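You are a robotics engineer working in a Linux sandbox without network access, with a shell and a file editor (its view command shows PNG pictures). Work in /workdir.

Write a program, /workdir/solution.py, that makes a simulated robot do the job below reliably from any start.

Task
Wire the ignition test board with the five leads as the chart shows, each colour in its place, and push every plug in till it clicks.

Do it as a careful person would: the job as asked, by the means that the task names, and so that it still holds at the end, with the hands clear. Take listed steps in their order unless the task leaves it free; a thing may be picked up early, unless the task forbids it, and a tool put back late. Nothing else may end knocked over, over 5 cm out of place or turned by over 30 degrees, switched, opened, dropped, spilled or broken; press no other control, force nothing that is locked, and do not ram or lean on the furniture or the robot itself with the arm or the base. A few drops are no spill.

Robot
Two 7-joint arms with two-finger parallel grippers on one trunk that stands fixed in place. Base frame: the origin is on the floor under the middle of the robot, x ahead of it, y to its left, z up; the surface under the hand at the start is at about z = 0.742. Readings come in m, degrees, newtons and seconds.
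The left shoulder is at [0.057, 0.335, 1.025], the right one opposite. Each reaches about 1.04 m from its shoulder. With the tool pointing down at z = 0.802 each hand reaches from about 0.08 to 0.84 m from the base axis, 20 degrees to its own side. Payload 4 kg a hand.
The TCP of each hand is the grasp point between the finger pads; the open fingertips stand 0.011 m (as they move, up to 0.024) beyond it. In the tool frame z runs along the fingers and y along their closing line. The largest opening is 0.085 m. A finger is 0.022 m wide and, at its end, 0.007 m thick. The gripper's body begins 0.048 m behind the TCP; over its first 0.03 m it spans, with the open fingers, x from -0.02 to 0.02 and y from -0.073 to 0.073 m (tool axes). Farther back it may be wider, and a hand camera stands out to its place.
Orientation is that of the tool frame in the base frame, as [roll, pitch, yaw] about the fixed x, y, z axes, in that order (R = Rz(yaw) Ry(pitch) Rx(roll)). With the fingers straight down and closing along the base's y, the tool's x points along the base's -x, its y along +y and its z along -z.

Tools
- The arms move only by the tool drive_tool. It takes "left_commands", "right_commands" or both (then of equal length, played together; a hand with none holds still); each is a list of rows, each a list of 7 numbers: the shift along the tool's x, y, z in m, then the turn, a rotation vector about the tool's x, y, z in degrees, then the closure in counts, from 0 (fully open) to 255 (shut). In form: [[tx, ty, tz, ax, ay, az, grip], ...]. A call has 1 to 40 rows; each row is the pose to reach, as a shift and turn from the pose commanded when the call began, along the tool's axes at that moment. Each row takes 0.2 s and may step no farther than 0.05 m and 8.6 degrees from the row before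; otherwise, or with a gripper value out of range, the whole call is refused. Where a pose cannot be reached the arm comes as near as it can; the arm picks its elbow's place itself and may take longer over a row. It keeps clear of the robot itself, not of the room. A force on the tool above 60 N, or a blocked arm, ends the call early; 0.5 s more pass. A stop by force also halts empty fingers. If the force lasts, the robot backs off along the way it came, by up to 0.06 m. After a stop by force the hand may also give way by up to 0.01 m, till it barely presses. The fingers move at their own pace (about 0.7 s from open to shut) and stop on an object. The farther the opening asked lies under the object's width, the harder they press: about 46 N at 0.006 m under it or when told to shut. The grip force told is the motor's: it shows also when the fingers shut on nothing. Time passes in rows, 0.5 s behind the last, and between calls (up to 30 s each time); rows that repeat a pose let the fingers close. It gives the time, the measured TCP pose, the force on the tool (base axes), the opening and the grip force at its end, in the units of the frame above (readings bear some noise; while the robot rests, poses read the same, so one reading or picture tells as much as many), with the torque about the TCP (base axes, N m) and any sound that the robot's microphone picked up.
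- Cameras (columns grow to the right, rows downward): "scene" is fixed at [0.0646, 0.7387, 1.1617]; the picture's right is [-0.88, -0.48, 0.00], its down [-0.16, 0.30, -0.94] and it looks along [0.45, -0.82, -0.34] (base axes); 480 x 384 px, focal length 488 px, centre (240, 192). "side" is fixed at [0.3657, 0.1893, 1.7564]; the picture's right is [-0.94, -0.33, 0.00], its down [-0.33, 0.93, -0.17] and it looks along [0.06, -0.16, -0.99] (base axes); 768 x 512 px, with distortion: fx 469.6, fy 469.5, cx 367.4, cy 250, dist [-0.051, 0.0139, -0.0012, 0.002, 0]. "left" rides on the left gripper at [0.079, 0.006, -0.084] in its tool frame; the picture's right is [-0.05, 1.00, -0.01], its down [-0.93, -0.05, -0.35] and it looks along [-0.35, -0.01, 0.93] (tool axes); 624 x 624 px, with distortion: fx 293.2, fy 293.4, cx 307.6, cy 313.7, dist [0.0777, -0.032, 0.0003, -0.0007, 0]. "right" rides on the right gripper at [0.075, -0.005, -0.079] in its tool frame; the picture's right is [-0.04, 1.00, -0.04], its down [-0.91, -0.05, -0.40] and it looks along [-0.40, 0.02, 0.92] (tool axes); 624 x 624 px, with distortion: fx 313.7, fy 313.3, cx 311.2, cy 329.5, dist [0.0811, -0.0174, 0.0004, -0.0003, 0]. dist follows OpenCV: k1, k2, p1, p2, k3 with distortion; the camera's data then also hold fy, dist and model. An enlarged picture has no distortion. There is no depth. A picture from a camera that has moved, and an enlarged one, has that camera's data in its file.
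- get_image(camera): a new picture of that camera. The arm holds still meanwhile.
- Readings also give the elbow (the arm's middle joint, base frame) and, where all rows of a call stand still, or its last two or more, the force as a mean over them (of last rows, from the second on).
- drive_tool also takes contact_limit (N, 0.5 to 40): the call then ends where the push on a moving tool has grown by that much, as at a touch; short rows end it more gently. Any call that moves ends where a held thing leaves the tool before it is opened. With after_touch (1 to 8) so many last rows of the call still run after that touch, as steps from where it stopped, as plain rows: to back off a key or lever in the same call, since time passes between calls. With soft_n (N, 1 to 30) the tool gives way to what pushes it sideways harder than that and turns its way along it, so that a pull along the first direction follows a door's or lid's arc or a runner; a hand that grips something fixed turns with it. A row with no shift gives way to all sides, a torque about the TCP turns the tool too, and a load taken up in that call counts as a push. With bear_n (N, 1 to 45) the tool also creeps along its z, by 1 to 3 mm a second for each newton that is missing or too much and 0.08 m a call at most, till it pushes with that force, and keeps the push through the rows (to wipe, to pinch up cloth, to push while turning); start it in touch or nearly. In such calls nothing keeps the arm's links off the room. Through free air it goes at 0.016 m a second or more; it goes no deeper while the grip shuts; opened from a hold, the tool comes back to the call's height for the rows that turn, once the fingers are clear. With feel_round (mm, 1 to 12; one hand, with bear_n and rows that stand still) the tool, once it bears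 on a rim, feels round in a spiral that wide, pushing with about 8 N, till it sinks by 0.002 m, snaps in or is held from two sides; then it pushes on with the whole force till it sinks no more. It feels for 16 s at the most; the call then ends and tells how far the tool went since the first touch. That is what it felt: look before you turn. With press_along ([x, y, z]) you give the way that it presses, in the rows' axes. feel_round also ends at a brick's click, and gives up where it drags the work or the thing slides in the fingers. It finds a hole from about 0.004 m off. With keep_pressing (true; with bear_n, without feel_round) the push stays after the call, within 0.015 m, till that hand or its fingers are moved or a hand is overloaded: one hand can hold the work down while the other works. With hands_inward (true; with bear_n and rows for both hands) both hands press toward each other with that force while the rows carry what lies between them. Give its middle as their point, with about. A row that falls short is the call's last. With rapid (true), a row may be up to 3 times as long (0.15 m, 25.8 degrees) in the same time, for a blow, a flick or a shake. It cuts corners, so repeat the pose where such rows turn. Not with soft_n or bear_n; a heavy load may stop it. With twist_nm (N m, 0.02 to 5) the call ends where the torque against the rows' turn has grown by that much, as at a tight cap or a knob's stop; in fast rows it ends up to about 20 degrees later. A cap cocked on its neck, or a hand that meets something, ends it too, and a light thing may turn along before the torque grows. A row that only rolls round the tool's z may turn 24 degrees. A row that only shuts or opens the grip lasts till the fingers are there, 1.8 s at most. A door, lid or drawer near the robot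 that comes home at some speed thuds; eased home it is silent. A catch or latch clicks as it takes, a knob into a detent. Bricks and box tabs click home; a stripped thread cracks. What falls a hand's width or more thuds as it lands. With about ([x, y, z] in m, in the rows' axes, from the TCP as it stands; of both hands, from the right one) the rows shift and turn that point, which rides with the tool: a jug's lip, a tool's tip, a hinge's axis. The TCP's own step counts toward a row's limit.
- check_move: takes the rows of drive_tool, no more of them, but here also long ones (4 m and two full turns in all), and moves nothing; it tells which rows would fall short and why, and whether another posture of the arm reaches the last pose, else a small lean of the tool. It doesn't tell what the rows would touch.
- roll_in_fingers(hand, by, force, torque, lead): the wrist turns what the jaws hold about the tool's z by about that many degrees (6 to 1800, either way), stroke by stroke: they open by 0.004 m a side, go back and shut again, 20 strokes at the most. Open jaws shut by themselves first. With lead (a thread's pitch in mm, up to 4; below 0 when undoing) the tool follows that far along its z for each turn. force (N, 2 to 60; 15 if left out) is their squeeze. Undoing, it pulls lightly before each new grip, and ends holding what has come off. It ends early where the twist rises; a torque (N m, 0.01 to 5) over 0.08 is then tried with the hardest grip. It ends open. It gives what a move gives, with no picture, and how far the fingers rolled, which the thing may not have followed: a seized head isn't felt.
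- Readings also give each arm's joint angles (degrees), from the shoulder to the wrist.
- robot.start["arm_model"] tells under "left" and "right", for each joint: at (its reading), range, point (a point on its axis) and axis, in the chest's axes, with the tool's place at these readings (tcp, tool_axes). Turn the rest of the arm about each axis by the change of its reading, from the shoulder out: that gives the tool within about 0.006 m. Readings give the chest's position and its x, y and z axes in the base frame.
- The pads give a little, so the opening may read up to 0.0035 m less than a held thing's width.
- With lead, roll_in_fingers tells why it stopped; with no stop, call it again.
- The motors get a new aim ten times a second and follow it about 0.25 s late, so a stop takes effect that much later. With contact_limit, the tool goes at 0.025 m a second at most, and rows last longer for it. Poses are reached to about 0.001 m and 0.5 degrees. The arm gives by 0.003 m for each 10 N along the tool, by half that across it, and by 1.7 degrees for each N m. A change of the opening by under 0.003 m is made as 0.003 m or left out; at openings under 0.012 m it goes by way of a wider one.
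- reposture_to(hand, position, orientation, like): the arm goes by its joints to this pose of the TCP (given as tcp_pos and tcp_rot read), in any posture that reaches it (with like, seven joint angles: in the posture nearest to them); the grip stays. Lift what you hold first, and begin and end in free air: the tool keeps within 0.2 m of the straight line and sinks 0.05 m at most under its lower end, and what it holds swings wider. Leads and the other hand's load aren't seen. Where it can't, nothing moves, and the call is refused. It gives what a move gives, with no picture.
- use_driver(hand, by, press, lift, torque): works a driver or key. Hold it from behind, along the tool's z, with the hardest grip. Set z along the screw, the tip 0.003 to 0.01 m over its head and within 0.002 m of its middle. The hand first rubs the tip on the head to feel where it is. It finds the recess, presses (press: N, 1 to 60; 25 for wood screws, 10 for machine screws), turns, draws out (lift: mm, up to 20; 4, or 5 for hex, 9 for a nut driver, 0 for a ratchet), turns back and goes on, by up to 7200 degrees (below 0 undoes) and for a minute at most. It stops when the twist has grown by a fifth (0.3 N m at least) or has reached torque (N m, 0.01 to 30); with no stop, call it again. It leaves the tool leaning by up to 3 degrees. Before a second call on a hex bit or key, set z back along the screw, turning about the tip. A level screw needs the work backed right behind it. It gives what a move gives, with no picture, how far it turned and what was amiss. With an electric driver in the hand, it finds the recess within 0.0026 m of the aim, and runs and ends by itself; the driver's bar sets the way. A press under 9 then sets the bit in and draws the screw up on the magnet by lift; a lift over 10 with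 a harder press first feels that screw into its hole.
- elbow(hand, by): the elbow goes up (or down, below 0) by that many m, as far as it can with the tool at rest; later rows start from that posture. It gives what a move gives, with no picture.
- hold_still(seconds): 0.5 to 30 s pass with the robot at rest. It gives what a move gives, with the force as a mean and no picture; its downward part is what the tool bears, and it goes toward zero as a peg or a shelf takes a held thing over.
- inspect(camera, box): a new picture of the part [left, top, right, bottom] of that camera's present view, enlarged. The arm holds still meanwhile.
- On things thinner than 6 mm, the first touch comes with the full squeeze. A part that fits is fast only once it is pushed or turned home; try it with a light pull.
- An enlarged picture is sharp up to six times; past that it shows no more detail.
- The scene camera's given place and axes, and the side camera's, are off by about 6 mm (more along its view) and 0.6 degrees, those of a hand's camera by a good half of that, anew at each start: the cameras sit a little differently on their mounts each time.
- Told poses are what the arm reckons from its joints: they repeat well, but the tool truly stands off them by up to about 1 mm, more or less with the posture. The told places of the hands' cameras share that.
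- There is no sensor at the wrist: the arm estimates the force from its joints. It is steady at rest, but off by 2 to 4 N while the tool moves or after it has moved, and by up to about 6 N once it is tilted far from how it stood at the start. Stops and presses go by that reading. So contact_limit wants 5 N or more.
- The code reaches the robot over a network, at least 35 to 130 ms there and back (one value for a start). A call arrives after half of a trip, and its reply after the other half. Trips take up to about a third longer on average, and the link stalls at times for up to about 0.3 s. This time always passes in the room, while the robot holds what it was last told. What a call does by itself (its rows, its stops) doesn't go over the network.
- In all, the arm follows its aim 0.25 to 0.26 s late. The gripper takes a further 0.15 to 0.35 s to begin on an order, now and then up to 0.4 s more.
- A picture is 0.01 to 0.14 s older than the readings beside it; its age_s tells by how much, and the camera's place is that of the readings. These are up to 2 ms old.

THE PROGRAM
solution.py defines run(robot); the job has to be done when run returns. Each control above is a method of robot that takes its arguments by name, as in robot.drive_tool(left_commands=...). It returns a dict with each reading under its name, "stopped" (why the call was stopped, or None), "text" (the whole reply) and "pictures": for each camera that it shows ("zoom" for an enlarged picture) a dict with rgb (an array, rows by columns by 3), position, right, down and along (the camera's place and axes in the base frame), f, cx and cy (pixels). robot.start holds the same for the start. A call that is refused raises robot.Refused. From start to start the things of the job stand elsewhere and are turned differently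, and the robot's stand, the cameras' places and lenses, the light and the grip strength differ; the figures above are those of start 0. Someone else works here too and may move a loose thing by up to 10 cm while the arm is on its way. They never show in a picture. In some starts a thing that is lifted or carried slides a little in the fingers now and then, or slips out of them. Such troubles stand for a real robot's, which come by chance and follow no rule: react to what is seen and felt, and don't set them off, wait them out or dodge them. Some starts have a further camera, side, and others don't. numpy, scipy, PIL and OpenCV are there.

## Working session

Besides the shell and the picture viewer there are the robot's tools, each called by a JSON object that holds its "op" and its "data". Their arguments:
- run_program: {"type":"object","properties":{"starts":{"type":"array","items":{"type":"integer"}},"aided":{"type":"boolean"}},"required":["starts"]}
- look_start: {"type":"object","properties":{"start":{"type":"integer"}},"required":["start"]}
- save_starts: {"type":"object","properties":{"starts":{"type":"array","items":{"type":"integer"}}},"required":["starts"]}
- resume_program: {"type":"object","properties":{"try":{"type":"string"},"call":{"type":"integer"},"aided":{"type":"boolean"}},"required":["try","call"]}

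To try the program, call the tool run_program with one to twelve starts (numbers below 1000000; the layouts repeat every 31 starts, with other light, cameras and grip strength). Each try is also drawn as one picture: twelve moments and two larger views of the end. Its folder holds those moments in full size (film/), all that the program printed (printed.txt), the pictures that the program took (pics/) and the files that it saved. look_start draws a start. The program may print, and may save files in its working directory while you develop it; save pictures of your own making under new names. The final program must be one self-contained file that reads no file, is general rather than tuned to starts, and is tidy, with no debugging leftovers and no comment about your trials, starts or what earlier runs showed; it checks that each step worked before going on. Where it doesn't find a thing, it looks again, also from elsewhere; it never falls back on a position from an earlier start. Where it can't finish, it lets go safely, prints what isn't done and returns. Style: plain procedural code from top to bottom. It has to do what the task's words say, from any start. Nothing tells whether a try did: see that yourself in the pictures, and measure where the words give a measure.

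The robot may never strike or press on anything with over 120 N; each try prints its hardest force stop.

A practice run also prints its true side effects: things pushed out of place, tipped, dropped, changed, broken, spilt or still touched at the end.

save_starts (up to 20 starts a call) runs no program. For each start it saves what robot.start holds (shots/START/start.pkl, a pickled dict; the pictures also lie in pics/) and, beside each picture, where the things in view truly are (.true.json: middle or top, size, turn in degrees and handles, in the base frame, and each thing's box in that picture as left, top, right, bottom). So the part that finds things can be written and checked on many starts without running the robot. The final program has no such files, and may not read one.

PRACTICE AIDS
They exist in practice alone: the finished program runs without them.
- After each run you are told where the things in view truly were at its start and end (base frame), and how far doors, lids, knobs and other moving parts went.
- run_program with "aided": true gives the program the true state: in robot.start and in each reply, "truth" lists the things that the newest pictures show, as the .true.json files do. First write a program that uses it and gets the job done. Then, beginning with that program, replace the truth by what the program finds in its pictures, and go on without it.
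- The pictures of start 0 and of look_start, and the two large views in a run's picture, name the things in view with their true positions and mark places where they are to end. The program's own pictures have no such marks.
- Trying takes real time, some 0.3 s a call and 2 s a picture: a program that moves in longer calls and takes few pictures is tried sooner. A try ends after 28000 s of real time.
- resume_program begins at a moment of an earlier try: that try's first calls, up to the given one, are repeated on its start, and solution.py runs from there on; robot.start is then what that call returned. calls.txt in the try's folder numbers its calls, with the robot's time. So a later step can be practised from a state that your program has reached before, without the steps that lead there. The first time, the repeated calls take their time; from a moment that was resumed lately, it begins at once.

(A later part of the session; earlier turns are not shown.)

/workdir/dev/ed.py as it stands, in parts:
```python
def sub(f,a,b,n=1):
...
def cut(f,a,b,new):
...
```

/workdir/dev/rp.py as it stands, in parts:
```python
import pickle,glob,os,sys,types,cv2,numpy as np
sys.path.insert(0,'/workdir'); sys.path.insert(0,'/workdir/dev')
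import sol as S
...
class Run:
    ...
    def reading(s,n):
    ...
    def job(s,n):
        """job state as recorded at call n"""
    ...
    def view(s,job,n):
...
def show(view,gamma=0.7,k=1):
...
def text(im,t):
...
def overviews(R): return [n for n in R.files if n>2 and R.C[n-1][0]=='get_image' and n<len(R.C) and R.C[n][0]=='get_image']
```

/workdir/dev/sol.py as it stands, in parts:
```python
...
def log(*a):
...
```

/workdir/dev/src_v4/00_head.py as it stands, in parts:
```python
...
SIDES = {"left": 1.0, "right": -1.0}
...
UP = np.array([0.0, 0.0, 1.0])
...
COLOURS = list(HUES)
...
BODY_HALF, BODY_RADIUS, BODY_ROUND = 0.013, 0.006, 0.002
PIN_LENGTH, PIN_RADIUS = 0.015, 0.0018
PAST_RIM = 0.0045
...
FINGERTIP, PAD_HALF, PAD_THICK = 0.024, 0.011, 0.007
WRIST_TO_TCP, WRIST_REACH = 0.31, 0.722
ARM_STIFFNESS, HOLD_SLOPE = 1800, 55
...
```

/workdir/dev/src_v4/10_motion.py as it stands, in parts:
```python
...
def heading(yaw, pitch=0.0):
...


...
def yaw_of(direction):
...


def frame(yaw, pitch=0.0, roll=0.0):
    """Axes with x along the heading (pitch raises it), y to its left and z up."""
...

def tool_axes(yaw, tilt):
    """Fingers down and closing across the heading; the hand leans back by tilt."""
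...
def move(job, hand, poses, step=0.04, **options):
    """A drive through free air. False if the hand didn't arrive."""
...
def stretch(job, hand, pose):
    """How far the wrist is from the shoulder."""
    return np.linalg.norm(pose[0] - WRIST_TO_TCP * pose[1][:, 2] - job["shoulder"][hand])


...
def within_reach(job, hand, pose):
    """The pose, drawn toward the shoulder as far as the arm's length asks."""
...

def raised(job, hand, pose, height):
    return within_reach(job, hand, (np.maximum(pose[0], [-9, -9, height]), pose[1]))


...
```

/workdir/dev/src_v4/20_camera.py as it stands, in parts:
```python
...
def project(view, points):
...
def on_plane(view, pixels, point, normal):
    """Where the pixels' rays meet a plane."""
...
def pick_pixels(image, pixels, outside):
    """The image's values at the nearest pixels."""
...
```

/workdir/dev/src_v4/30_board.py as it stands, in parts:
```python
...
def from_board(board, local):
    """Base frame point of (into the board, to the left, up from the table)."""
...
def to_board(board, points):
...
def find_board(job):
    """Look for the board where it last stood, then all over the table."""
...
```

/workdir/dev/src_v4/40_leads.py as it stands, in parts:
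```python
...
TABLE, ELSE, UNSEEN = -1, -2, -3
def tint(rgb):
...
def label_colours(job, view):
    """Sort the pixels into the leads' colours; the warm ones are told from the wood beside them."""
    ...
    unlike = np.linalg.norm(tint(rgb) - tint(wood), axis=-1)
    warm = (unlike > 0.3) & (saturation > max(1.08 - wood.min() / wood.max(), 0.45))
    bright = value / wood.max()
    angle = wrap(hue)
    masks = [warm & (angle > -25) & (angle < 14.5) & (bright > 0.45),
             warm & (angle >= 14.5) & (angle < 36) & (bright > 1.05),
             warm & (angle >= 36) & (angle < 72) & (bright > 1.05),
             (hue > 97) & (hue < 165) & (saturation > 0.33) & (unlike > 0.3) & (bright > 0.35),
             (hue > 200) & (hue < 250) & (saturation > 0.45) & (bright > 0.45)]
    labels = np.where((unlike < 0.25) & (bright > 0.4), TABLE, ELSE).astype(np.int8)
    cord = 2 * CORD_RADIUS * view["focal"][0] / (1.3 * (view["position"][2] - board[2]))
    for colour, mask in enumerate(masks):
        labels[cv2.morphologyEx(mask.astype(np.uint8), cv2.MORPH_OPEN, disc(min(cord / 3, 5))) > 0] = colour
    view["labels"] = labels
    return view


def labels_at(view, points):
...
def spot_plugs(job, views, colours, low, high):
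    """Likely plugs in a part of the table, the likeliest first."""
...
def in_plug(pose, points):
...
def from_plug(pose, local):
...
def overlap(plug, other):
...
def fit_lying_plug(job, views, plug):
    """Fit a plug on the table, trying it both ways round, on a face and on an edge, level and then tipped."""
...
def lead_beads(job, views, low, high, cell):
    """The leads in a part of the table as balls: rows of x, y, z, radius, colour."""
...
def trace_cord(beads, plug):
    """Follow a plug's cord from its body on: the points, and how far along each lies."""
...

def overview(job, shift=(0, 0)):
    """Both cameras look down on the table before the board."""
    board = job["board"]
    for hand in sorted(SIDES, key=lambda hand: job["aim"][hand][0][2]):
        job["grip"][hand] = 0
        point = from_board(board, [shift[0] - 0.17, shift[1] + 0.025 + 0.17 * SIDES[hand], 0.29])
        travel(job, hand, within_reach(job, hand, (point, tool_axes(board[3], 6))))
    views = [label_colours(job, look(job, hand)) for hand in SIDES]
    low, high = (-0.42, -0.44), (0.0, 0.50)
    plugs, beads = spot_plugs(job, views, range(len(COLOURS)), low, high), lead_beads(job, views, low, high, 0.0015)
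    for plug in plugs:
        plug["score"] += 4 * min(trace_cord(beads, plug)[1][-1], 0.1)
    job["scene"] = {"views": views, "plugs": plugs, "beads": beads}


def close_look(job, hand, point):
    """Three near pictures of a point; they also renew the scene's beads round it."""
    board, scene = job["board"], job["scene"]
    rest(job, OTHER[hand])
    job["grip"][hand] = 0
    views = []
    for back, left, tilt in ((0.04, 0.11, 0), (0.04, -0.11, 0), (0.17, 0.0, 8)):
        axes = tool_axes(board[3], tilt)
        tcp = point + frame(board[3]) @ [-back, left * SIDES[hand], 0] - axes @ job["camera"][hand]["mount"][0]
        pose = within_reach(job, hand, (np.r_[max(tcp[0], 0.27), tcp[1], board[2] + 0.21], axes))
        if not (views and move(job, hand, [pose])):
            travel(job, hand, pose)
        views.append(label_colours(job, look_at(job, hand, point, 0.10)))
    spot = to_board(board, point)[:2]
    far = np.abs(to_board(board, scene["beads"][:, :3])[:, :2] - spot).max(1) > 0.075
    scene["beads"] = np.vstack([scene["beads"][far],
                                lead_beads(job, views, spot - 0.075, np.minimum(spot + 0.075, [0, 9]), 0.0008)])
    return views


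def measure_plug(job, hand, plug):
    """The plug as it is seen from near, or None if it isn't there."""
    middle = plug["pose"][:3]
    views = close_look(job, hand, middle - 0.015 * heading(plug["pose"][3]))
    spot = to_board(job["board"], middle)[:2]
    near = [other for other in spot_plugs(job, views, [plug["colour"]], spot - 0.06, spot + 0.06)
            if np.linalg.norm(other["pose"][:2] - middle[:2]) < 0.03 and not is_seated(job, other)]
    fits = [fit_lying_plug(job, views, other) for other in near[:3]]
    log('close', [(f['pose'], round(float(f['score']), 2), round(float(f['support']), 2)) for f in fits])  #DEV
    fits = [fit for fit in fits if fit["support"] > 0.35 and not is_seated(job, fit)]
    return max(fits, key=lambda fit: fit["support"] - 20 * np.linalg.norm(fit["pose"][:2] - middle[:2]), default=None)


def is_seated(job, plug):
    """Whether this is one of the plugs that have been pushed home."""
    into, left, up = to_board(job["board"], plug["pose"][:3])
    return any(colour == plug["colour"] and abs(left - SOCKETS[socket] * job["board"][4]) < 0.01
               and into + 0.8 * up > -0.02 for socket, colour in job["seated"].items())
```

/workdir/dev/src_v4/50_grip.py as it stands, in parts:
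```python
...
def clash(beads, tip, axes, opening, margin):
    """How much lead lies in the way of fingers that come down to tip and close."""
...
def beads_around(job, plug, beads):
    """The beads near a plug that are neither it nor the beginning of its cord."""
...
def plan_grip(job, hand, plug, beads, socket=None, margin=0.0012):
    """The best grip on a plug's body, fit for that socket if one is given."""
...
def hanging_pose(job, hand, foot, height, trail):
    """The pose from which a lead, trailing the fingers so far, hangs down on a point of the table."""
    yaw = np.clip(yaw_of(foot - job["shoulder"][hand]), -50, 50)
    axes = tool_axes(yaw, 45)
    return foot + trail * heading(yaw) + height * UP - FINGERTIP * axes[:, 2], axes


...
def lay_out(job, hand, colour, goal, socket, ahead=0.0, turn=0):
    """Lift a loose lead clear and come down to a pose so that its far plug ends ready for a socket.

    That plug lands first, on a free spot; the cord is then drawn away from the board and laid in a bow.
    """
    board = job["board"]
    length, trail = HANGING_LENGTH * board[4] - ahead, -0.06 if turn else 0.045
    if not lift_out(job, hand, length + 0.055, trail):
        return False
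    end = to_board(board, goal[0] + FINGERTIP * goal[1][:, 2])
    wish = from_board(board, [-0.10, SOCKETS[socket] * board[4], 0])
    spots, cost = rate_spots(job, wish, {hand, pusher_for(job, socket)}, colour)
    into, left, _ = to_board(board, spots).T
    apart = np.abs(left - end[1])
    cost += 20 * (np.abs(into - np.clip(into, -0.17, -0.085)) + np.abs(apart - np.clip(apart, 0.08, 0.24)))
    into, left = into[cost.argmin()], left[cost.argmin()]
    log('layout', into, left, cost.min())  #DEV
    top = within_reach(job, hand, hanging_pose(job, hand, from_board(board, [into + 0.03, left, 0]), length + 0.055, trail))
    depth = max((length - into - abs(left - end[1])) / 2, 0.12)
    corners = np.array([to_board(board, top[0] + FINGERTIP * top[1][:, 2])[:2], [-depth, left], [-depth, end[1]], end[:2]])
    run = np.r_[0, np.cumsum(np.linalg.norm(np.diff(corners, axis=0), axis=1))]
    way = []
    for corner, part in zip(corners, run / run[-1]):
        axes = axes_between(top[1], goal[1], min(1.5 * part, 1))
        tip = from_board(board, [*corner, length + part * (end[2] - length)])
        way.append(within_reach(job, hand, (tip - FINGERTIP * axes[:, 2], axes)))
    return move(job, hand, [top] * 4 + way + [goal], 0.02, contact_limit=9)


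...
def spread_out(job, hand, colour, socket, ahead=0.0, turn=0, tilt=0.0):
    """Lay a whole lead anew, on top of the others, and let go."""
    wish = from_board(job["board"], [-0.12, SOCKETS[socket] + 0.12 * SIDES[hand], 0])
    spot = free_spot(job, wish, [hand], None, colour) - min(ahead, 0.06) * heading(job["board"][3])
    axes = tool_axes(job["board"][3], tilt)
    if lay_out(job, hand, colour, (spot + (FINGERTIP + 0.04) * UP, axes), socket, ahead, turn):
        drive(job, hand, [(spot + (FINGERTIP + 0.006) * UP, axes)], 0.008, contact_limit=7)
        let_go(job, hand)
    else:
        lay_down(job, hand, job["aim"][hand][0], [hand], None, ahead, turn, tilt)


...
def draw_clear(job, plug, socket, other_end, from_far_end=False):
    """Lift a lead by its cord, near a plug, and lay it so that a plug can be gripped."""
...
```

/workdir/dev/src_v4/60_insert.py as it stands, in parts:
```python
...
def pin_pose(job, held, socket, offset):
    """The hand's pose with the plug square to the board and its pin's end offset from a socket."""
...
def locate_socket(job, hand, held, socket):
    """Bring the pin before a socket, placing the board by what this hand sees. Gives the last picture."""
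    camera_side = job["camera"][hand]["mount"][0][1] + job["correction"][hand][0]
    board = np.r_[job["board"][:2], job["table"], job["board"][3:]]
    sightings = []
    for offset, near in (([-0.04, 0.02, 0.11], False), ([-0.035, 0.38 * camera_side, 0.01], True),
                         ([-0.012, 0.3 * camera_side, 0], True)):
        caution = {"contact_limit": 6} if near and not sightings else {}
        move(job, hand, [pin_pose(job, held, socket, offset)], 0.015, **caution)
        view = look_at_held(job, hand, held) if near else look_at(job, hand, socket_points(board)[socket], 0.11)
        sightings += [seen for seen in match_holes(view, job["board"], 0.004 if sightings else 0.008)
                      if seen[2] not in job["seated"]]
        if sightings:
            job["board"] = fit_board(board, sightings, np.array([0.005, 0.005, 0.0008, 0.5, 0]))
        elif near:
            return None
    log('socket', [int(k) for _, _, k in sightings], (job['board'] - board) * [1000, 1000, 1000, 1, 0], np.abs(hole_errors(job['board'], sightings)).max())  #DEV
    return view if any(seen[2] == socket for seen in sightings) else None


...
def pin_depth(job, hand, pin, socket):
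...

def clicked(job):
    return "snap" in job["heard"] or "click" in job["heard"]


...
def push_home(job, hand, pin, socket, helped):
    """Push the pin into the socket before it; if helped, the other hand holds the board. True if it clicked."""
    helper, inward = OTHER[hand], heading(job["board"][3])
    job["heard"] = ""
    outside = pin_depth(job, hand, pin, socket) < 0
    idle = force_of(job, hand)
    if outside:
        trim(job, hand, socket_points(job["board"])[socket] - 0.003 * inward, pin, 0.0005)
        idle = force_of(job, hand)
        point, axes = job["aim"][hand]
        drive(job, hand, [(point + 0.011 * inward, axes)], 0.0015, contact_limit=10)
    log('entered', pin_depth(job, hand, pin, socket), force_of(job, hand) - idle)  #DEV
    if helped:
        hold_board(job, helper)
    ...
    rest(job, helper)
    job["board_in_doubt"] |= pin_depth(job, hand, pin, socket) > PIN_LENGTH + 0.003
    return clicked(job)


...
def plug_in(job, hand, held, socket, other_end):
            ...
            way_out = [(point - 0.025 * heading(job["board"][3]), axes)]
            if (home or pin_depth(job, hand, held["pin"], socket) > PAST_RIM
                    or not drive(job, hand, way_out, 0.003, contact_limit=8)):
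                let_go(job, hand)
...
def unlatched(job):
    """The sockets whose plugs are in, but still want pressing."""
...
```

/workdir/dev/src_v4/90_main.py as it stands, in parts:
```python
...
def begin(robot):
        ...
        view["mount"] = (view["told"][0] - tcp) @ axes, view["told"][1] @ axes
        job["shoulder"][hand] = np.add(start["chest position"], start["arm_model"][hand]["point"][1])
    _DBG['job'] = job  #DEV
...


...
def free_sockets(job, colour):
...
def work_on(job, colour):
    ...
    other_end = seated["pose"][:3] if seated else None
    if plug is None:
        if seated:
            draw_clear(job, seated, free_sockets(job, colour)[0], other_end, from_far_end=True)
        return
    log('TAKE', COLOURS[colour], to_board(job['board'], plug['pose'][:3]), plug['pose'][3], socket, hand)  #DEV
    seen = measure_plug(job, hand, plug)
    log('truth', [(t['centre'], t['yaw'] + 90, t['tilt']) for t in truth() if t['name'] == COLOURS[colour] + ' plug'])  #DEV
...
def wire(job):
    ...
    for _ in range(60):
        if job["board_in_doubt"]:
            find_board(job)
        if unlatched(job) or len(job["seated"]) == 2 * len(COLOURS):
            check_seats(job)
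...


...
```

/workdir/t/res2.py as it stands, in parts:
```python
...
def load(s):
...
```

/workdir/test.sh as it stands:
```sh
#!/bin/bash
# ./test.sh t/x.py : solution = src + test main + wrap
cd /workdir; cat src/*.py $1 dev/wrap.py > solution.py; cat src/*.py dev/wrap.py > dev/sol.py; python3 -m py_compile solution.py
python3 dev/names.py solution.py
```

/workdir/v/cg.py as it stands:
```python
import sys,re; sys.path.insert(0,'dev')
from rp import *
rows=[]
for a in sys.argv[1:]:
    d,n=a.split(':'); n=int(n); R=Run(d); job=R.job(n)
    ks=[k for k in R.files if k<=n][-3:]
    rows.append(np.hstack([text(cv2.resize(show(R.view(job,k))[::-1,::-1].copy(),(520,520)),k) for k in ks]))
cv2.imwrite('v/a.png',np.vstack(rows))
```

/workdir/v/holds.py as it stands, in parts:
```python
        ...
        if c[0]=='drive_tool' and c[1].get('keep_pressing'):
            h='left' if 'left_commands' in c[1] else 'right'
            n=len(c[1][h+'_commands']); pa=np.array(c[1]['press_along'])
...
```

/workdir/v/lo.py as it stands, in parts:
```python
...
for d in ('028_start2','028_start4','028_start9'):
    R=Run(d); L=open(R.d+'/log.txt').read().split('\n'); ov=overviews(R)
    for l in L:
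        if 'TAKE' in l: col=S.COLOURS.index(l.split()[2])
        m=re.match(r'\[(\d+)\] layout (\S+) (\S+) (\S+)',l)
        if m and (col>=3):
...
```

```bash
cd /workdir && cat > v/lab.py <<'EOF'
import sys; sys.path.insert(0,'dev')
from rp import *
PAL={0:(0,0,255),1:(0,140,255),2:(0,255,255),3:(0,200,0),4:(255,60,0),-1:(120,140,150),-2:(30,30,30)}
ims=[]
for a in sys.argv[1:]:
    d,n=a.split(':'); n=int(n); R=Run(d); job=R.job(n)
    v=S.label_colours(job,R.view(job,n)); im=show(v); lab=np.zeros_like(im)
    for k,c in PAL.items(): lab[v['labels']==k]=c
    ims.append(np.vstack([cv2.resize(text(im,n),(500,500)),cv2.resize(lab,(500,500),interpolation=cv2.INTER_AREA)]))
cv2.imwrite('v/a.png',np.hstack(ims))
EOF
python3 v/lab.py 032_start6:665 032_start6:666 032_start6:704
cat > v/bl.py <<'EOF'
import sys; sys.path.insert(0,'dev')
from rp import *
for a in sys.argv[1:]:
    d,n,c,h=a.split(':'); n=int(n); R=Run(d); job=R.job(n); c=S.COLOURS.index(c)
    L=[l for l in open(R.d+'/log.txt') if l.startswith('[%d] close'%n)][0]
    import re
    pose=np.array([float(x) for x in re.search(r'array\(\[(.*?)\]',L).group(1).split(',')]); plug={'colour':c,'pose':pose}
    vs=[S.label_colours(job,R.view(job,k)) for k in [k for k in R.files if k<=n][-3:]]
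    spot=S.to_board(job['board'],pose[:3])[:2]
    beads=S.lead_beads(job,vs,spot-0.075,np.minimum(spot+0.075,[0,9]),0.0008)
    g=S.plan_grip(job,h,plug,beads); b=S.beads_around(job,plug,beads)
    w=np.array([S.clash(x[None],g['tip'],g['axes'],g['opening'],0.0012) for x in b])
    print(a,pose,g['blocked'])
    for x,k in list(zip(b[w>0.2],w[w>0.2]))[::2][:10]: print('  ',np.round(S.in_plug(pose*[1,1,1,1,1,0],x[:3])*1000,1),round(x[3]*1000,1),x[4],round(k,1))
EOF
python3 v/bl.py 032_start6:704:blue:left 032_start6:660:blue:left
python3 - <<'EOF'
import pickle,glob
for d in sorted(glob.glob('runs/03[2]*')+glob.glob('runs/02[68]*')):
    st,C=pickle.load(open(d+'/calls.pkl','rb')); out=[]
    for h in ('left','right'):
        was=False
        for i,c in enumerate(C):
            r=c[2]
            if i>10 and isinstance(r,dict) and h+'_joint angles' in r:
                j=r[h+'_joint angles']; bad=j[1]<3 or not -140<j[2]<30 or j[5]>0
                if bad and not was: out.append((i+1,h[0],[round(x) for x in j[:3]],round(j[5])))
                was=bad
    print(d,out)
EOF
```

```text
032_start6:704:blue:left [  0.604   -0.0684   0.744   57.5117 -12.2416 -14.2163] 13.189496066711547
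   [-13.1   6.9  19.6] 1.5 4.0 1.0
   [-12.5   8.   22.2] 1.2 4.0 1.0
   [-11.4   8.   22.4] 1.2 4.0 1.0
   [-10.    8.5  23.9] 1.1 4.0 1.0
   [-8.2  7.4 20.7] 1.5 4.0 1.0
   [-7.1  7.4 20.9] 1.5 4.0 1.0
   [-3.8  6.8 19.1] 1.7 4.0 1.0
032_start6:660:blue:left [  0.6258  -0.0017   0.7435  59.0964 -14.6975  -8.203 ] 5.0
   [-6.5  7.9 22.7] 1.0 4.0 1.0
   [-3.5  6.7 19.8] 1.1 4.0 1.0
   [-1.8  6.7 17.8] 1.3 4.0 1.0
runs/026_start1 []
runs/026_start2 [(178, 'r', [-66, 3, -96], -66), (238, 'r', [-78, 3, -91], -65)]
runs/026_start3 []
runs/026_start4 []
runs/026_start7 []
runs/026_start8 []
runs/028_start2 [(75, 'r', [-104, 35, -147], -70), (325, 'r', [22, -16, 8], -46), (420, 'r', [-75, 2, -87], -65), (447, 'r', [47, -8, 13], -25), (454, 'r', [-79, 2, -92], -65)]
runs/028_start4 [(471, 'l', [24, -10, 13], -52)]
runs/028_start9 [(88, 'r', [-118, 26, -145], -56), (1262, 'r', [-25, -2, -44], -46), (1290, 'r', [-4, -3, -22], -46), (1303, 'r', [-37, 2, -53], -64)]
runs/032_start0 [(222, 'r', [-129, -15, -167], -45), (690, 'r', [49, 39, 41], 33)]
runs/032_start10 [(226, 'l', [-140, -38, -174], -37), (550, 'l', [15, -13, 9], -55)]
runs/032_start11 [(343, 'r', [-128, -13, -163], -38), (579, 'r', [29, -14, 10], -38)]
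runs/032_start13 [(329, 'r', [39, 42, 36], 30), (451, 'r', [-134, -10, -150], -40), (616, 'r', [25, -14, 10], -46)]
runs/032_start4 [(308, 'l', [24, -10, 14], -52), (319, 'r', [5, 41, -8], 16)]
runs/032_start5 [(80, 'l', [-139, -16, -168], -43), (254, 'l', [-94, 32, -141], -78), (493, 'l', [6, -14, 8], -56)]
runs/032_start6 [(306, 'l', [17, 63, -26], 0)]
runs/032_start9 [(87, 'r', [-114, 27, -143], -57), (713, 'r', [-5, -3, -43], -46), (751, 'r', [-4, -3, -42], -46)]
```

View /workdir/v/a.png

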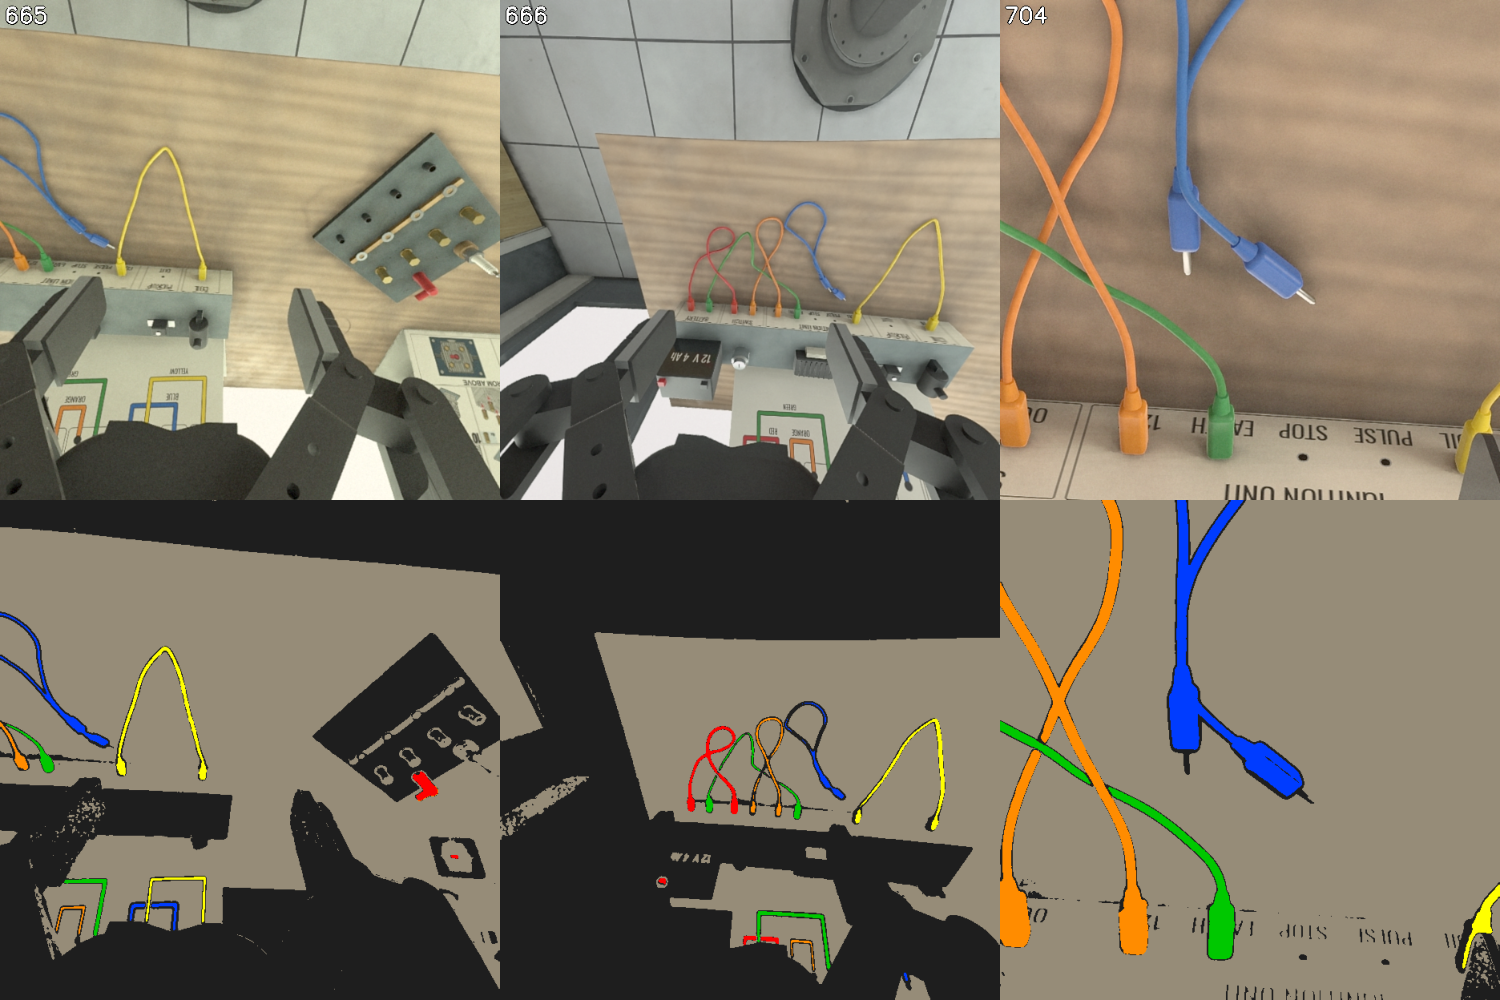

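```bash
cd /workdir && cat > v/flip.py <<'EOF'
import sys; sys.path.insert(0,'dev')
from rp import *
import re
from scipy.spatial.transform import Rotation
out=[]
for d in sys.argv[1:]:
    R=Run(d)
    for l in open(R.d+'/log.txt'):
        if '] layout' in l:
            n=int(l[1:l.index(']')]); c=R.C[n]; job=pickle.loads(c[3]); h='left' if 'left_commands' in c[1] else 'right'
            p,ax=job['aim'][h]; W=[];T=[]
            for r in c[1][h+'_commands']:
                a=ax@Rotation.from_rotvec(r[3:6],degrees=True).as_matrix(); q=p+ax@r[:3]; W.append(q-0.31*a[:,2]-job['shoulder'][h]); T.append((q,np.degrees(np.arcsin(-a[2,0]))))
            W=np.array(W); dd=np.linalg.norm(W-[0,0,0.42],axis=1); k=dd.argmin()
            j=R.reading(n+2)[h+'_joint angles']
            out.append((round(dd[k],2),d[9:],n,h[0],np.round(W[k],2),np.round(T[k][0],2),round(T[k][1]),[round(x) for x in j[:3]]))
for o in sorted(out,key=lambda o:o[0])[:22]: print(*o)
print(len(out)); print(R.start['arm_model']['left']['range'], R.start['arm_model']['left']['axis'][0])
EOF
python3 v/flip.py runs/032*
cat > v/blue.py <<'EOF'
import sys; sys.path.insert(0,'dev')
from rp import *
for d in sys.argv[1:]:
    R=Run(d); n=overviews(R)[0]; job=R.job(n); s=d[5:]
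    for k in (n,n+1):
        v=S.label_colours(job,R.view(job,k)); rgb=v['smooth']; h,sat,val=np.moveaxis(cv2.cvtColor(rgb,cv2.COLOR_RGB2HSV),-1,0)
        t=(S.tint(rgb)-S.tint(job['wood']))[...,1]
        B=job['board']; case=S.project(v,S.from_board(B,[[x,y,0.066*B[4]] for x in (0.01,0.02,0.03) for y in np.arange(-.24,.28,0.01)]))
        case=case[case[:,1]<v['finger_row']]
        f=lambda im,p:S.pick_pixels(im,p,np.nan)
        pl=S.project(v,np.array([t_['centre'] for t_ in R.start['truth'] if t_['name']=='blue plug']))
        s+=' | plug s%.2f t%.2f h%.0f case s%.2f t%.2f h%.0f'%(np.nanmean(f(sat,pl)),np.nanmean(f(t,pl)),np.nanmean(f(h,pl)),np.nanpercentile(f(sat,case),90),np.nanpercentile(f(t,case),90),np.nanpercentile(f(h,case),90))
    print(s)
EOF
python3 v/blue.py runs/032* runs/026* 2>&1 | grep -v Warn | grep start
```

```text
0.14 start11 342 r [0.12 0.04 0.36] [ 0.36 -0.28  1.14] 37 [-146, -28, -172]
0.18 start5 254 l [ 0.18 -0.01  0.47] [0.46 0.33 1.28] 45 [5, 48, -48]
0.18 start9 87 r [0.18 0.01 0.4 ] [ 0.46 -0.31  1.21] 45 [-33, 37, -47]
0.2 start9 350 r [0.2  0.05 0.4 ] [ 0.48 -0.23  1.21] 45 [-6, 40, -45]
0.21 start5 79 l [ 0.18 -0.09  0.36] [0.4  0.23 1.12] 30 [-153, -32, -174]
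0.22 start11 191 l [ 0.19 -0.06  0.33] [0.39 0.24 1.08] 28 [5, 46, -50]
0.22 start5 493 l [0.21 0.01 0.47] [0.5  0.35 1.28] 45 [132, -46, 110]
0.23 start0 221 r [0.2  0.09 0.36] [ 0.44 -0.22  1.13] 35 [-146, -32, -172]
0.23 start10 550 l [ 0.22 -0.02  0.46] [0.5  0.3  1.27] 45 [19, 59, -65]
0.23 start13 616 r [0.22 0.06 0.42] [ 0.5  -0.22  1.22] 45 [175, -42, 91]
0.24 start11 579 r [0.22 0.07 0.37] [ 0.49 -0.2   1.18] 45 [159, -47, 132]
0.24 start13 586 r [0.23 0.05 0.37] [ 0.5  -0.23  1.17] 45 [-13, 37, -42]
0.24 start9 205 r [0.24 0.   0.4 ] [ 0.52 -0.33  1.21] 45 [-22, 42, -55]
0.24 start9 791 r [ 0.23 -0.04  0.4 ] [ 0.51 -0.4   1.21] 45 [-43, 41, -55]
0.25 start0 538 r [0.23 0.09 0.45] [ 0.5  -0.16  1.25] 45 [9, 42, -41]
0.25 start4 308 l [ 0.25 -0.05  0.45] [0.52 0.25 1.26] 45 [28, 45, -18]
0.25 start9 762 r [0.2  0.04 0.27] [ 0.47 -0.23  1.08] 45 [-62, 50, -52]
0.26 start10 224 l [ 0.22 -0.13  0.35] [0.43 0.18 1.11] 30 [-140, -38, -174]
0.27 start0 378 l [ 0.24 -0.08  0.33] [0.43 0.22 1.07] 25 [0, 48, -50]
0.27 start11 782 r [0.24 0.08 0.32] [ 0.43 -0.24  1.07] 27 [8, 46, -45]
0.28 start10 404 r [ 0.25 -0.01  0.3 ] [ 0.42 -0.33  1.04] 20 [-14, 45, -52]
0.28 start11 83 l [ 0.25 -0.06  0.31] [0.43 0.25 1.05] 23 [-3, 48, -56]
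49
[[-175.0, 175.0], [-126.0, 126.0], [-175.0, 175.0], [2.0, 145.0], [-175.0, 175.0], [-117.0, 117.0], [-175.0, 175.0]] [0.0, 0.0, -1.0]
032_start0 | plug s0.68 t1.12 h224 case snan tnan hnan | plug s0.65 t1.04 h227 case snan tnan hnan
032_start10 | plug s0.73 t1.21 h217 case s0.11 t0.37 h178 | plug s0.65 t1.07 h220 case s0.09 t0.37 h187
032_start11 | plug s0.60 t1.00 h220 case s0.04 t0.33 h67 | plug s0.66 t1.14 h223 case snan tnan hnan
032_start13 | plug s0.67 t1.16 h219 case snan tnan hnan | plug s0.64 t0.99 h220 case s0.13 t0.33 h187
032_start4 | plug s0.70 t1.12 h217 case snan tnan hnan | plug s0.64 t1.04 h221 case snan tnan hnan
032_start5 | plug s0.64 t1.12 h219 case s0.09 t0.37 h93 | plug s0.63 t1.04 h219 case snan tnan hnan
032_start6 | plug s0.62 t1.08 h216 case s0.16 t0.32 h106 | plug s0.64 t1.03 h220 case snan tnan hnan
032_start9 | plug s0.66 t0.99 h218 case snan tnan hnan | plug s0.72 t1.16 h220 case snan tnan hnan
026_start1 | plug s0.65 t1.09 h219 case snan tnan hnan | plug s0.63 t1.08 h217 case snan tnan hnan
026_start2 | plug s0.66 t1.08 h225 case s0.18 t0.41 h219 | plug s0.63 t1.13 h219 case s0.06 t0.42 h137
026_start3 | plug s0.66 t1.06 h219 case snan tnan hnan | plug s0.70 t1.12 h221 case snan tnan hnan
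026_start4 | plug s0.71 t1.14 h217 case snan tnan hnan | plug s0.64 t1.04 h221 case snan tnan hnan
026_start7 | plug s0.72 t1.27 h221 case snan tnan hnan | plug s0.63 t1.19 h228 case snan tnan hnan
026_start8 | plug s0.72 t1.39 h218 case snan tnan hnan | plug s0.67 t1.23 h221 case snan tnan hnan
```

```bash
cd /workdir && cat > /tmp/e.py <<'EOF'
import sys; sys.path.insert(0,'/workdir/dev')
from ed import *
sub('40_leads.py','(hue > 200) & (hue < 250) & (saturation > 0.45) & (bright > 0.45)]','(hue > 200) & (hue < 255) & (saturation > 0.35) & (unlike > 0.5) & (bright > 0.45)]')
cut('40_leads.py','    low, high = (-0.42, -0.44), (0.0, 0.50)','def close_look','''    low, high = (-0.44, -0.50), (0.0, 0.56)
    plugs, beads = spot_plugs(job, views, range(len(COLOURS)), low, high), lead_beads(job, views, low, high, 0.0015)
    for plug in plugs:
        cord = trace_cord(beads, plug)[1][-1]
        plug["score"] += 4 * min(cord, 0.1) - 4 * (cord < 0.07) * clutter(views, plug["pose"][:3])
    job["scene"] = {"views": views, "plugs": [plug for plug in plugs if plug["score"] > 0.65], "beads": beads}


''')
sub('40_leads.py','def overview(','''def clutter(views, point):
    """The share of a point's surroundings that is neither table nor lead."""
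    ring = point + 0.03 * np.array([heading(yaw) for yaw in range(0, 360, 10)])
    seen = np.array([labels_at(view, ring) for view in views])
    return (seen == ELSE).sum() / max((seen != UNSEEN).sum(), 1)


def overview(''')
cut('40_leads.py','def measure_plug','def is_seated','''def amend_beads(job, views, plug, neighbours):
    """Drop the false beads that a plug's own colour makes above it, and add its neighbours' pins."""
    beads, middle = job["scene"]["beads"], plug["pose"][:3]
    backed = np.zeros(len(beads), bool)
    for view in views:
        behind = on_plane(view, project(view, beads[:, :3]), middle, UP)
        along, left, _ = ((behind - middle) @ frame(plug["pose"][3])).T
        backed |= (np.abs(along + 0.003) < 0.018) & (np.abs(left) < 0.008)
    false = backed & (beads[:, 4] == plug["colour"]) & (beads[:, 2] > middle[2] + 0.012)
    pins = [[*from_plug(other["pose"], [along * job["board"][4], 0, 0]), PIN_RADIUS, ELSE]
            for other in neighbours if other["score"] > 1 and not overlap(plug, other)
            for along in np.linspace(BODY_HALF + 0.002, BODY_HALF + PIN_LENGTH - 0.001, 16)]
    job["scene"]["beads"] = np.vstack([beads[~false], *pins])


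def measure_plug(job, hand, plug):
    """The plug as it is seen from near, or None if it isn't there."""
    middle = plug["pose"][:3]
    views = close_look(job, hand, middle - 0.015 * heading(plug["pose"][3]))
    spot = to_board(job["board"], middle)[:2]
    loose = [other for other in spot_plugs(job, views, range(len(COLOURS)), spot - 0.07, spot + 0.07)
             if not is_seated(job, other)]
    near = [other for other in loose
            if other["colour"] == plug["colour"] and np.linalg.norm(other["pose"][:2] - middle[:2]) < 0.03]
    fits = [fit_lying_plug(job, views, other) for other in near[:3]]
    log('close', [(f['pose'], round(float(f['score']), 2), round(float(f['support']), 2)) for f in fits])  #DEV
    fits = [fit for fit in fits if fit["support"] > 0.35 and not is_seated(job, fit)]
    if not fits:
        return None
    best = max(fits, key=lambda fit: fit["support"] - 20 * np.linalg.norm(fit["pose"][:2] - middle[:2]))
    amend_beads(job, views, best, loose)
    return best


def cord_end(job, colour):
    """A stand-in for a plug that is out of sight: where its cord comes nearest to the board."""
    beads = job["scene"]["beads"]
    own = beads[beads[:, 4] == colour, :3]
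    for end in own[np.argsort(-to_board(job["board"], own)[:, 0])][::5]:
        yaw = yaw_of(end - own[np.linalg.norm(own[:, :2] - end[:2], axis=1) < 0.02].mean(0))
        plug = {"colour": colour, "pose": np.r_[end + 0.02 * heading(yaw), yaw, 0, 0]}
        if trace_cord(beads, plug)[1][-1] > 0.12:
            return plug
    return None


''')
sub('00_head.py','WRIST_TO_TCP, WRIST_REACH = 0.31, 0.722','UPPER_ARM, FOREARM, WRIST_TO_TCP = 0.42, 0.302, 0.31\nWRIST_REACH = UPPER_ARM + FOREARM')
sub('10_motion.py','def raised(','''def unfolded(job, hand, tip, axes):
    """A pose for the fingertips, leaning back less where the arm would have to fold over its shoulder."""
    elbow = job["shoulder"][hand] + UPPER_ARM * UP
    while axes[2, 0] < 0.1 and np.linalg.norm(tip - (FINGERTIP + WRIST_TO_TCP) * axes[:, 2] - elbow) < FOREARM:
        axes = axes @ Rotation.from_euler("y", 2, degrees=True).as_matrix()
    return within_reach(job, hand, (tip - FINGERTIP * axes[:, 2], axes))


def raised(''')
sub('50_grip.py','''    axes = tool_axes(yaw, 45)
    return foot + trail * heading(yaw) + height * UP - FINGERTIP * axes[:, 2], axes
''','''    return unfolded(job, hand, foot + trail * heading(yaw) + height * UP, tool_axes(yaw, 45))
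''')
sub('50_grip.py','''    top = within_reach(job, hand, hanging_pose(job, hand, from_board(board, [into + 0.03, left, 0]), length + 0.055, trail))''','''    top = hanging_pose(job, hand, from_board(board, [into + 0.03, left, 0]), length + 0.055, trail)''')
sub('50_grip.py','''        way.append(within_reach(job, hand, (tip - FINGERTIP * axes[:, 2], axes)))''','''        way.append(unfolded(job, hand, tip, axes))''')
sub('50_grip.py','SOCKETS[socket] + 0.12 * SIDES[hand], 0])','SOCKETS[socket] + 0.15 * SIDES[hand], 0])')
sub('60_insert.py','''        move(job, hand, [pin_pose(job, held, socket, offset)], 0.015, **caution)''','''        arrived = move(job, hand, [pin_pose(job, held, socket, offset)], 0.015, **caution)''')
sub('60_insert.py','return view if any(seen[2] == socket for seen in sightings) else None','return view if arrived and any(seen[2] == socket for seen in sightings) else None')
sub('60_insert.py','''def clicked(job):
    return "snap" in job["heard"] or "click" in job["heard"]
''','''def popped(job):
    return "pop" in job["heard"]


def clicked(job):
    return ("snap" in job["heard"] or "click" in job["heard"]) and not popped(job)
''')
sub('60_insert.py','''            if (home or pin_depth(job, hand, held["pin"], socket) > PAST_RIM
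''','''            if (home or pin_depth(job, hand, held["pin"], socket) > PAST_RIM and not popped(job)
''')
sub('60_insert.py','''    job["board_in_doubt"] |= pin_depth(job, hand, pin, socket) > PIN_LENGTH + 0.003''','''    job["board_in_doubt"] |= popped(job) or pin_depth(job, hand, pin, socket) > PIN_LENGTH + 0.003''')
sub('90_main.py','''        if job["board_in_doubt"]:
            find_board(job)
        if unlatched(job) or len''','''        disturbed = job["board_in_doubt"] or popped(job)
        if disturbed:
            job["heard"] = ""
            find_board(job)
        if disturbed and job["seated"] or unlatched(job) or len''')
sub('90_main.py','''    if plug is None:
        if seated:
            draw_clear(job, seated, free_sockets(job, colour)[0], other_end, from_far_end=True)
        return
''','''    if plug is None:
        end = seated or cord_end(job, colour)
        if end:
            draw_clear(job, end, free_sockets(job, colour)[0], other_end, from_far_end=True)
        return
''')
EOF
python3 /tmp/e.py; ./test.sh t/lim.py; cat v/hp.py
cat > v/bl.py <<'EOF'
import sys; sys.path.insert(0,'dev')
from rp import *
import re,time
# replay every close look of a run: blocked before/after amend
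for d in sys.argv[1:]:
    R=Run(d); out=[]
    for L in open(R.d+'/log.txt'):
        if '] TAKE' in L: c=S.COLOURS.index(L.split()[2]); h=L.split()[-1]
        if '] close [(' in L:
            n=int(L[1:L.index(']')]); job=R.job(n)
            pose=np.array([float(x) for x in re.search(r'array\(\[(.*?)\]',L).group(1).split(',')]); plug={'colour':c,'pose':pose}
            vs=[S.label_colours(job,R.view(job,k)) for k in [k for k in R.files if k<=n][-3:]]
            spot=S.to_board(job['board'],pose[:3])[:2]
            beads=S.lead_beads(job,vs,spot-0.075,np.minimum(spot+0.075,[0,9]),0.0008); job['scene']={'beads':beads}
            g=S.plan_grip(job,h,plug,beads)
            loose=[o for o in S.spot_plugs(job,vs,range(5),spot-0.07,spot+0.07) if not S.is_seated(job,o)]
            S.amend_beads(job,vs,plug,loose); g2=S.plan_grip(job,h,plug,job['scene']['beads'])
            if g and (abs(g['cost']-g2['cost'])>0.05): out.append('%d:%s %.1f>%.1f (cost %.1f>%.1f)'%(n,S.COLOURS[c][0],g['blocked'],g2['blocked'],g['cost'],g2['cost']))
    print(d,out)
EOF
ls -d runs/032* | xargs -P 4 -n 1 python3 v/bl.py
```

```text
import sys,json,glob,time; sys.path.insert(0,'dev')
from rp import *
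R=Run('028_start2'); job=R.job(60)
B=[[0.6024,0.0165,0.7324,4.47,0.975],[0.5561,-0.0646,0.7491,-7.3,0.9706],[0.629,0.0526,0.748,7.4,1.0672],[0.5556,-0.1496,0.7417,-7.5,0.9309],[0.6064,-0.1903,0.7483,-4.4,0.975],[0.6452,0.012,0.7458,4.36,1.0155],[0.5781,-0.2495,0.7354,-3.55,0.9259],[0.7055,-0.0064,0.7324,22,0.975],[0.667,-0.036,0.742,-14,0.93],[0.685,-0.034,0.734,12,0.92],[0.60,-0.014,0.742,-13,1.0]]
for b in B:
    job['board']=job['board_at_chart']=np.array(b); out=[]; t0=time.time(); yaw,size=b[3:]
    for k in (0,1,2,3,5,6,7,8,9,10):
        for h in S.SIDES:
            if h==S.pusher_for(job,k):
                hp=S.OTHER[h]; p=next(S.holding_poses(job,hp,k),None)
                if p is None: out.append('%d%s NONE'%(k,h[0])); continue
                l=S.to_board(job['board'],p[0]+0.024*p[1][:,2])
                out.append('%d%s %.0f/%.0f/%.0f/%.0f'%(k,h[0],(l[1]-S.SOCKETS[k]*size)*1000*S.SIDES[hp],l[0]*1000,abs(S.yaw_of(-p[1][:,0])-yaw),np.degrees(np.arcsin(-p[1][2,0]))))
    print(np.round(job['board'],2),' '.join(out),'%.1f'%(time.time()-t0))
runs/032_start13 ['425:o 154.0>119.7 (cost 109.4>85.2)', '564:o 172.6>134.8 (cost 122.5>96.0)', '579:o 170.0>130.8 (cost 120.6>93.1)']
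runs/032_start10 ['144:y 0.0>0.2 (cost -0.1>0.1)', '280:b 0.4>1.1 (cost 3.3>1.2)']
runs/032_start0 ['354:g 28.6>1.1 (cost 24.6>5.3)', '369:b 1.3>0.0 (cost 0.9>-0.1)', '425:b 4.0>0.0 (cost 2.7>-0.1)', '512:g 29.6>1.0 (cost 25.5>5.5)', '643:g 32.9>1.6 (cost 27.5>5.6)']
runs/032_start11 ['127:y 0.0>0.2 (cost -0.1>0.1)', '238:b 39.7>28.2 (cost 32.7>20.6)', '464:r 1.3>0.0 (cost 4.8>-0.1)', '550:o 93.6>8.1 (cost 67.6>6.6)', '565:o 104.0>10.4 (cost 74.6>9.1)']
runs/032_start4 []
runs/032_start5 ['69:b 0.0>0.4 (cost -0.1>0.5)']
runs/032_start6 ['337:b 2.0>5.3 (cost 2.5>5.2)', '415:r 0.0>0.1 (cost 0.5>0.8)', '476:b 6.4>5.5 (cost 6.0>5.7)', '618:b 84.4>81.5 (cost 62.3>60.3)', '660:b 7.0>1.2 (cost 5.4>1.4)', '704:b 71.5>0.0 (cost 50.4>-0.1)', '719:b 62.5>57.5 (cost 48.7>45.2)', '734:b 72.1>0.0 (cost 50.8>-0.1)', '770:b 15.7>0.0 (cost 11.3>-0.1)']
runs/032_start9 ['311:r 128.7>60.1 (cost 95.0>47.0)', '326:y 141.6>88.8 (cost 104.3>67.3)', '400:b 0.0>0.0 (cost 1.6>0.5)', '456:r 177.6>118.3 (cost 126.5>84.9)', '471:y 241.0>129.3 (cost 169.6>95.5)', '486:y 256.4>141.7 (cost 181.3>101.3)', '616:y 31.1>16.0 (cost 23.9>11.7)', '707:r 233.4>131.8 (cost 165.5>97.4)', '745:r 249.3>147.4 (cost 176.5>106.5)']
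```

```bash
cd /workdir && sed -i 's/(hue < 255) \& (saturation > 0.35) \& (unlike > 0.5) \& /(hue < 255) \& (saturation > 0.43) \& /' src/40_leads.py && grep -n "hue > 200" src/40_leads.py && ./test.sh t/lim.py && python3 v/cg.py 032_start0:354 032_start11:550 && sed -i 's/^B=.*/B=[[0.79,-0.06,0.74,10,0.94],[0.78,-0.06,0.74,25,1.0],[0.76,0.1,0.74,-25,1.05],[0.68,-0.3,0.74,10,0.95],[0.58,-0.34,0.74,-18,0.95],[0.66,0.25,0.74,-12,1.05],[0.6,0.3,0.74,15,1.0],[0.47,0.0,0.74,-20,1.0]]/' v/hp.py && python3 v/hp.py
```

```text
41:             (hue > 200) & (hue < 255) & (saturation > 0.43) & (bright > 0.45)]
[ 0.79 -0.06  0.74 10.    0.94] 0l 85/25/65/46 1l 117/91/30/38 2l 98/91/45/46 3l 93/25/65/46 5r 87/31/65/46 6r 66/91/65/46 7r 98/91/45/46 8r 96/31/45/46 9r 82/25/65/46 10r 100/31/45/46 1.1
[ 0.78 -0.06  0.74 25.    1.  ] 0l 97/27/45/46 1l 125/97/30/46 2l 111/97/30/46 3l 99/33/45/46 5r 58/97/65/38 6r 63/97/65/38 7r 104/97/45/38 8r 95/27/45/46 9r 87/33/65/46 10r 113/27/65/46 1.0
[  0.76   0.1    0.74 -25.     1.05] 0l 175/28/45/46 1l 102/28/45/46 2l 87/102/45/46 3l 97/35/65/46 5l 123/42/30/46 6l 125/28/30/46 7r 109/102/30/38 8r 100/28/45/46 9r 84/35/65/46 10r 89/35/65/38 1.6
[ 0.68 -0.3   0.74 10.    0.95] 0l 79/38/85/30 1l 66/103/65/30 2r 161/26/30/30 3r 79/38/85/30 5r 88/31/65/46 6r 67/92/65/46 7r 105/92/45/46 8r 97/31/45/46 9r 149/31/45/46 10r 187/31/45/46 1.7
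[  0.58  -0.34   0.74 -18.     0.95] 0l 79/38/85/30 1l 46/92/85/30 2l 52/92/85/22 3r 99/31/45/46 5r 88/31/65/46 6r 93/92/45/46 7r 105/92/45/46 8r 97/31/45/46 9r 96/31/45/46 10r 121/26/45/46 1.0
[  0.66   0.25   0.74 -12.     1.05] 0l 234/102/45/46 1l 161/102/45/46 2l 87/102/45/46 3l 97/35/65/46 5l 123/42/30/46 6l 125/28/30/46 7r 50/113/65/30 8r 63/102/65/30 9r 77/35/85/30 10r 89/35/65/38 1.5
[ 0.6   0.3   0.74 15.    1.  ] 0l 132/27/45/46 1l 160/97/30/46 2l 104/97/45/46 3l 92/33/65/46 5l 124/40/30/46 6l NONE 7r 48/97/85/22 8r 60/97/85/14 9r 80/33/85/30 10r 85/33/65/38 1.7
[  0.47   0.     0.74 -20.     1.  ] 0l 83/40/85/30 1l 48/97/85/22 2l 55/97/85/14 3l 43/97/85/22 5l 124/40/30/46 6r 49/97/85/22 7r 48/97/85/22 8r 60/97/85/14 9r 80/33/85/30 10r 85/33/65/38 1.5
```

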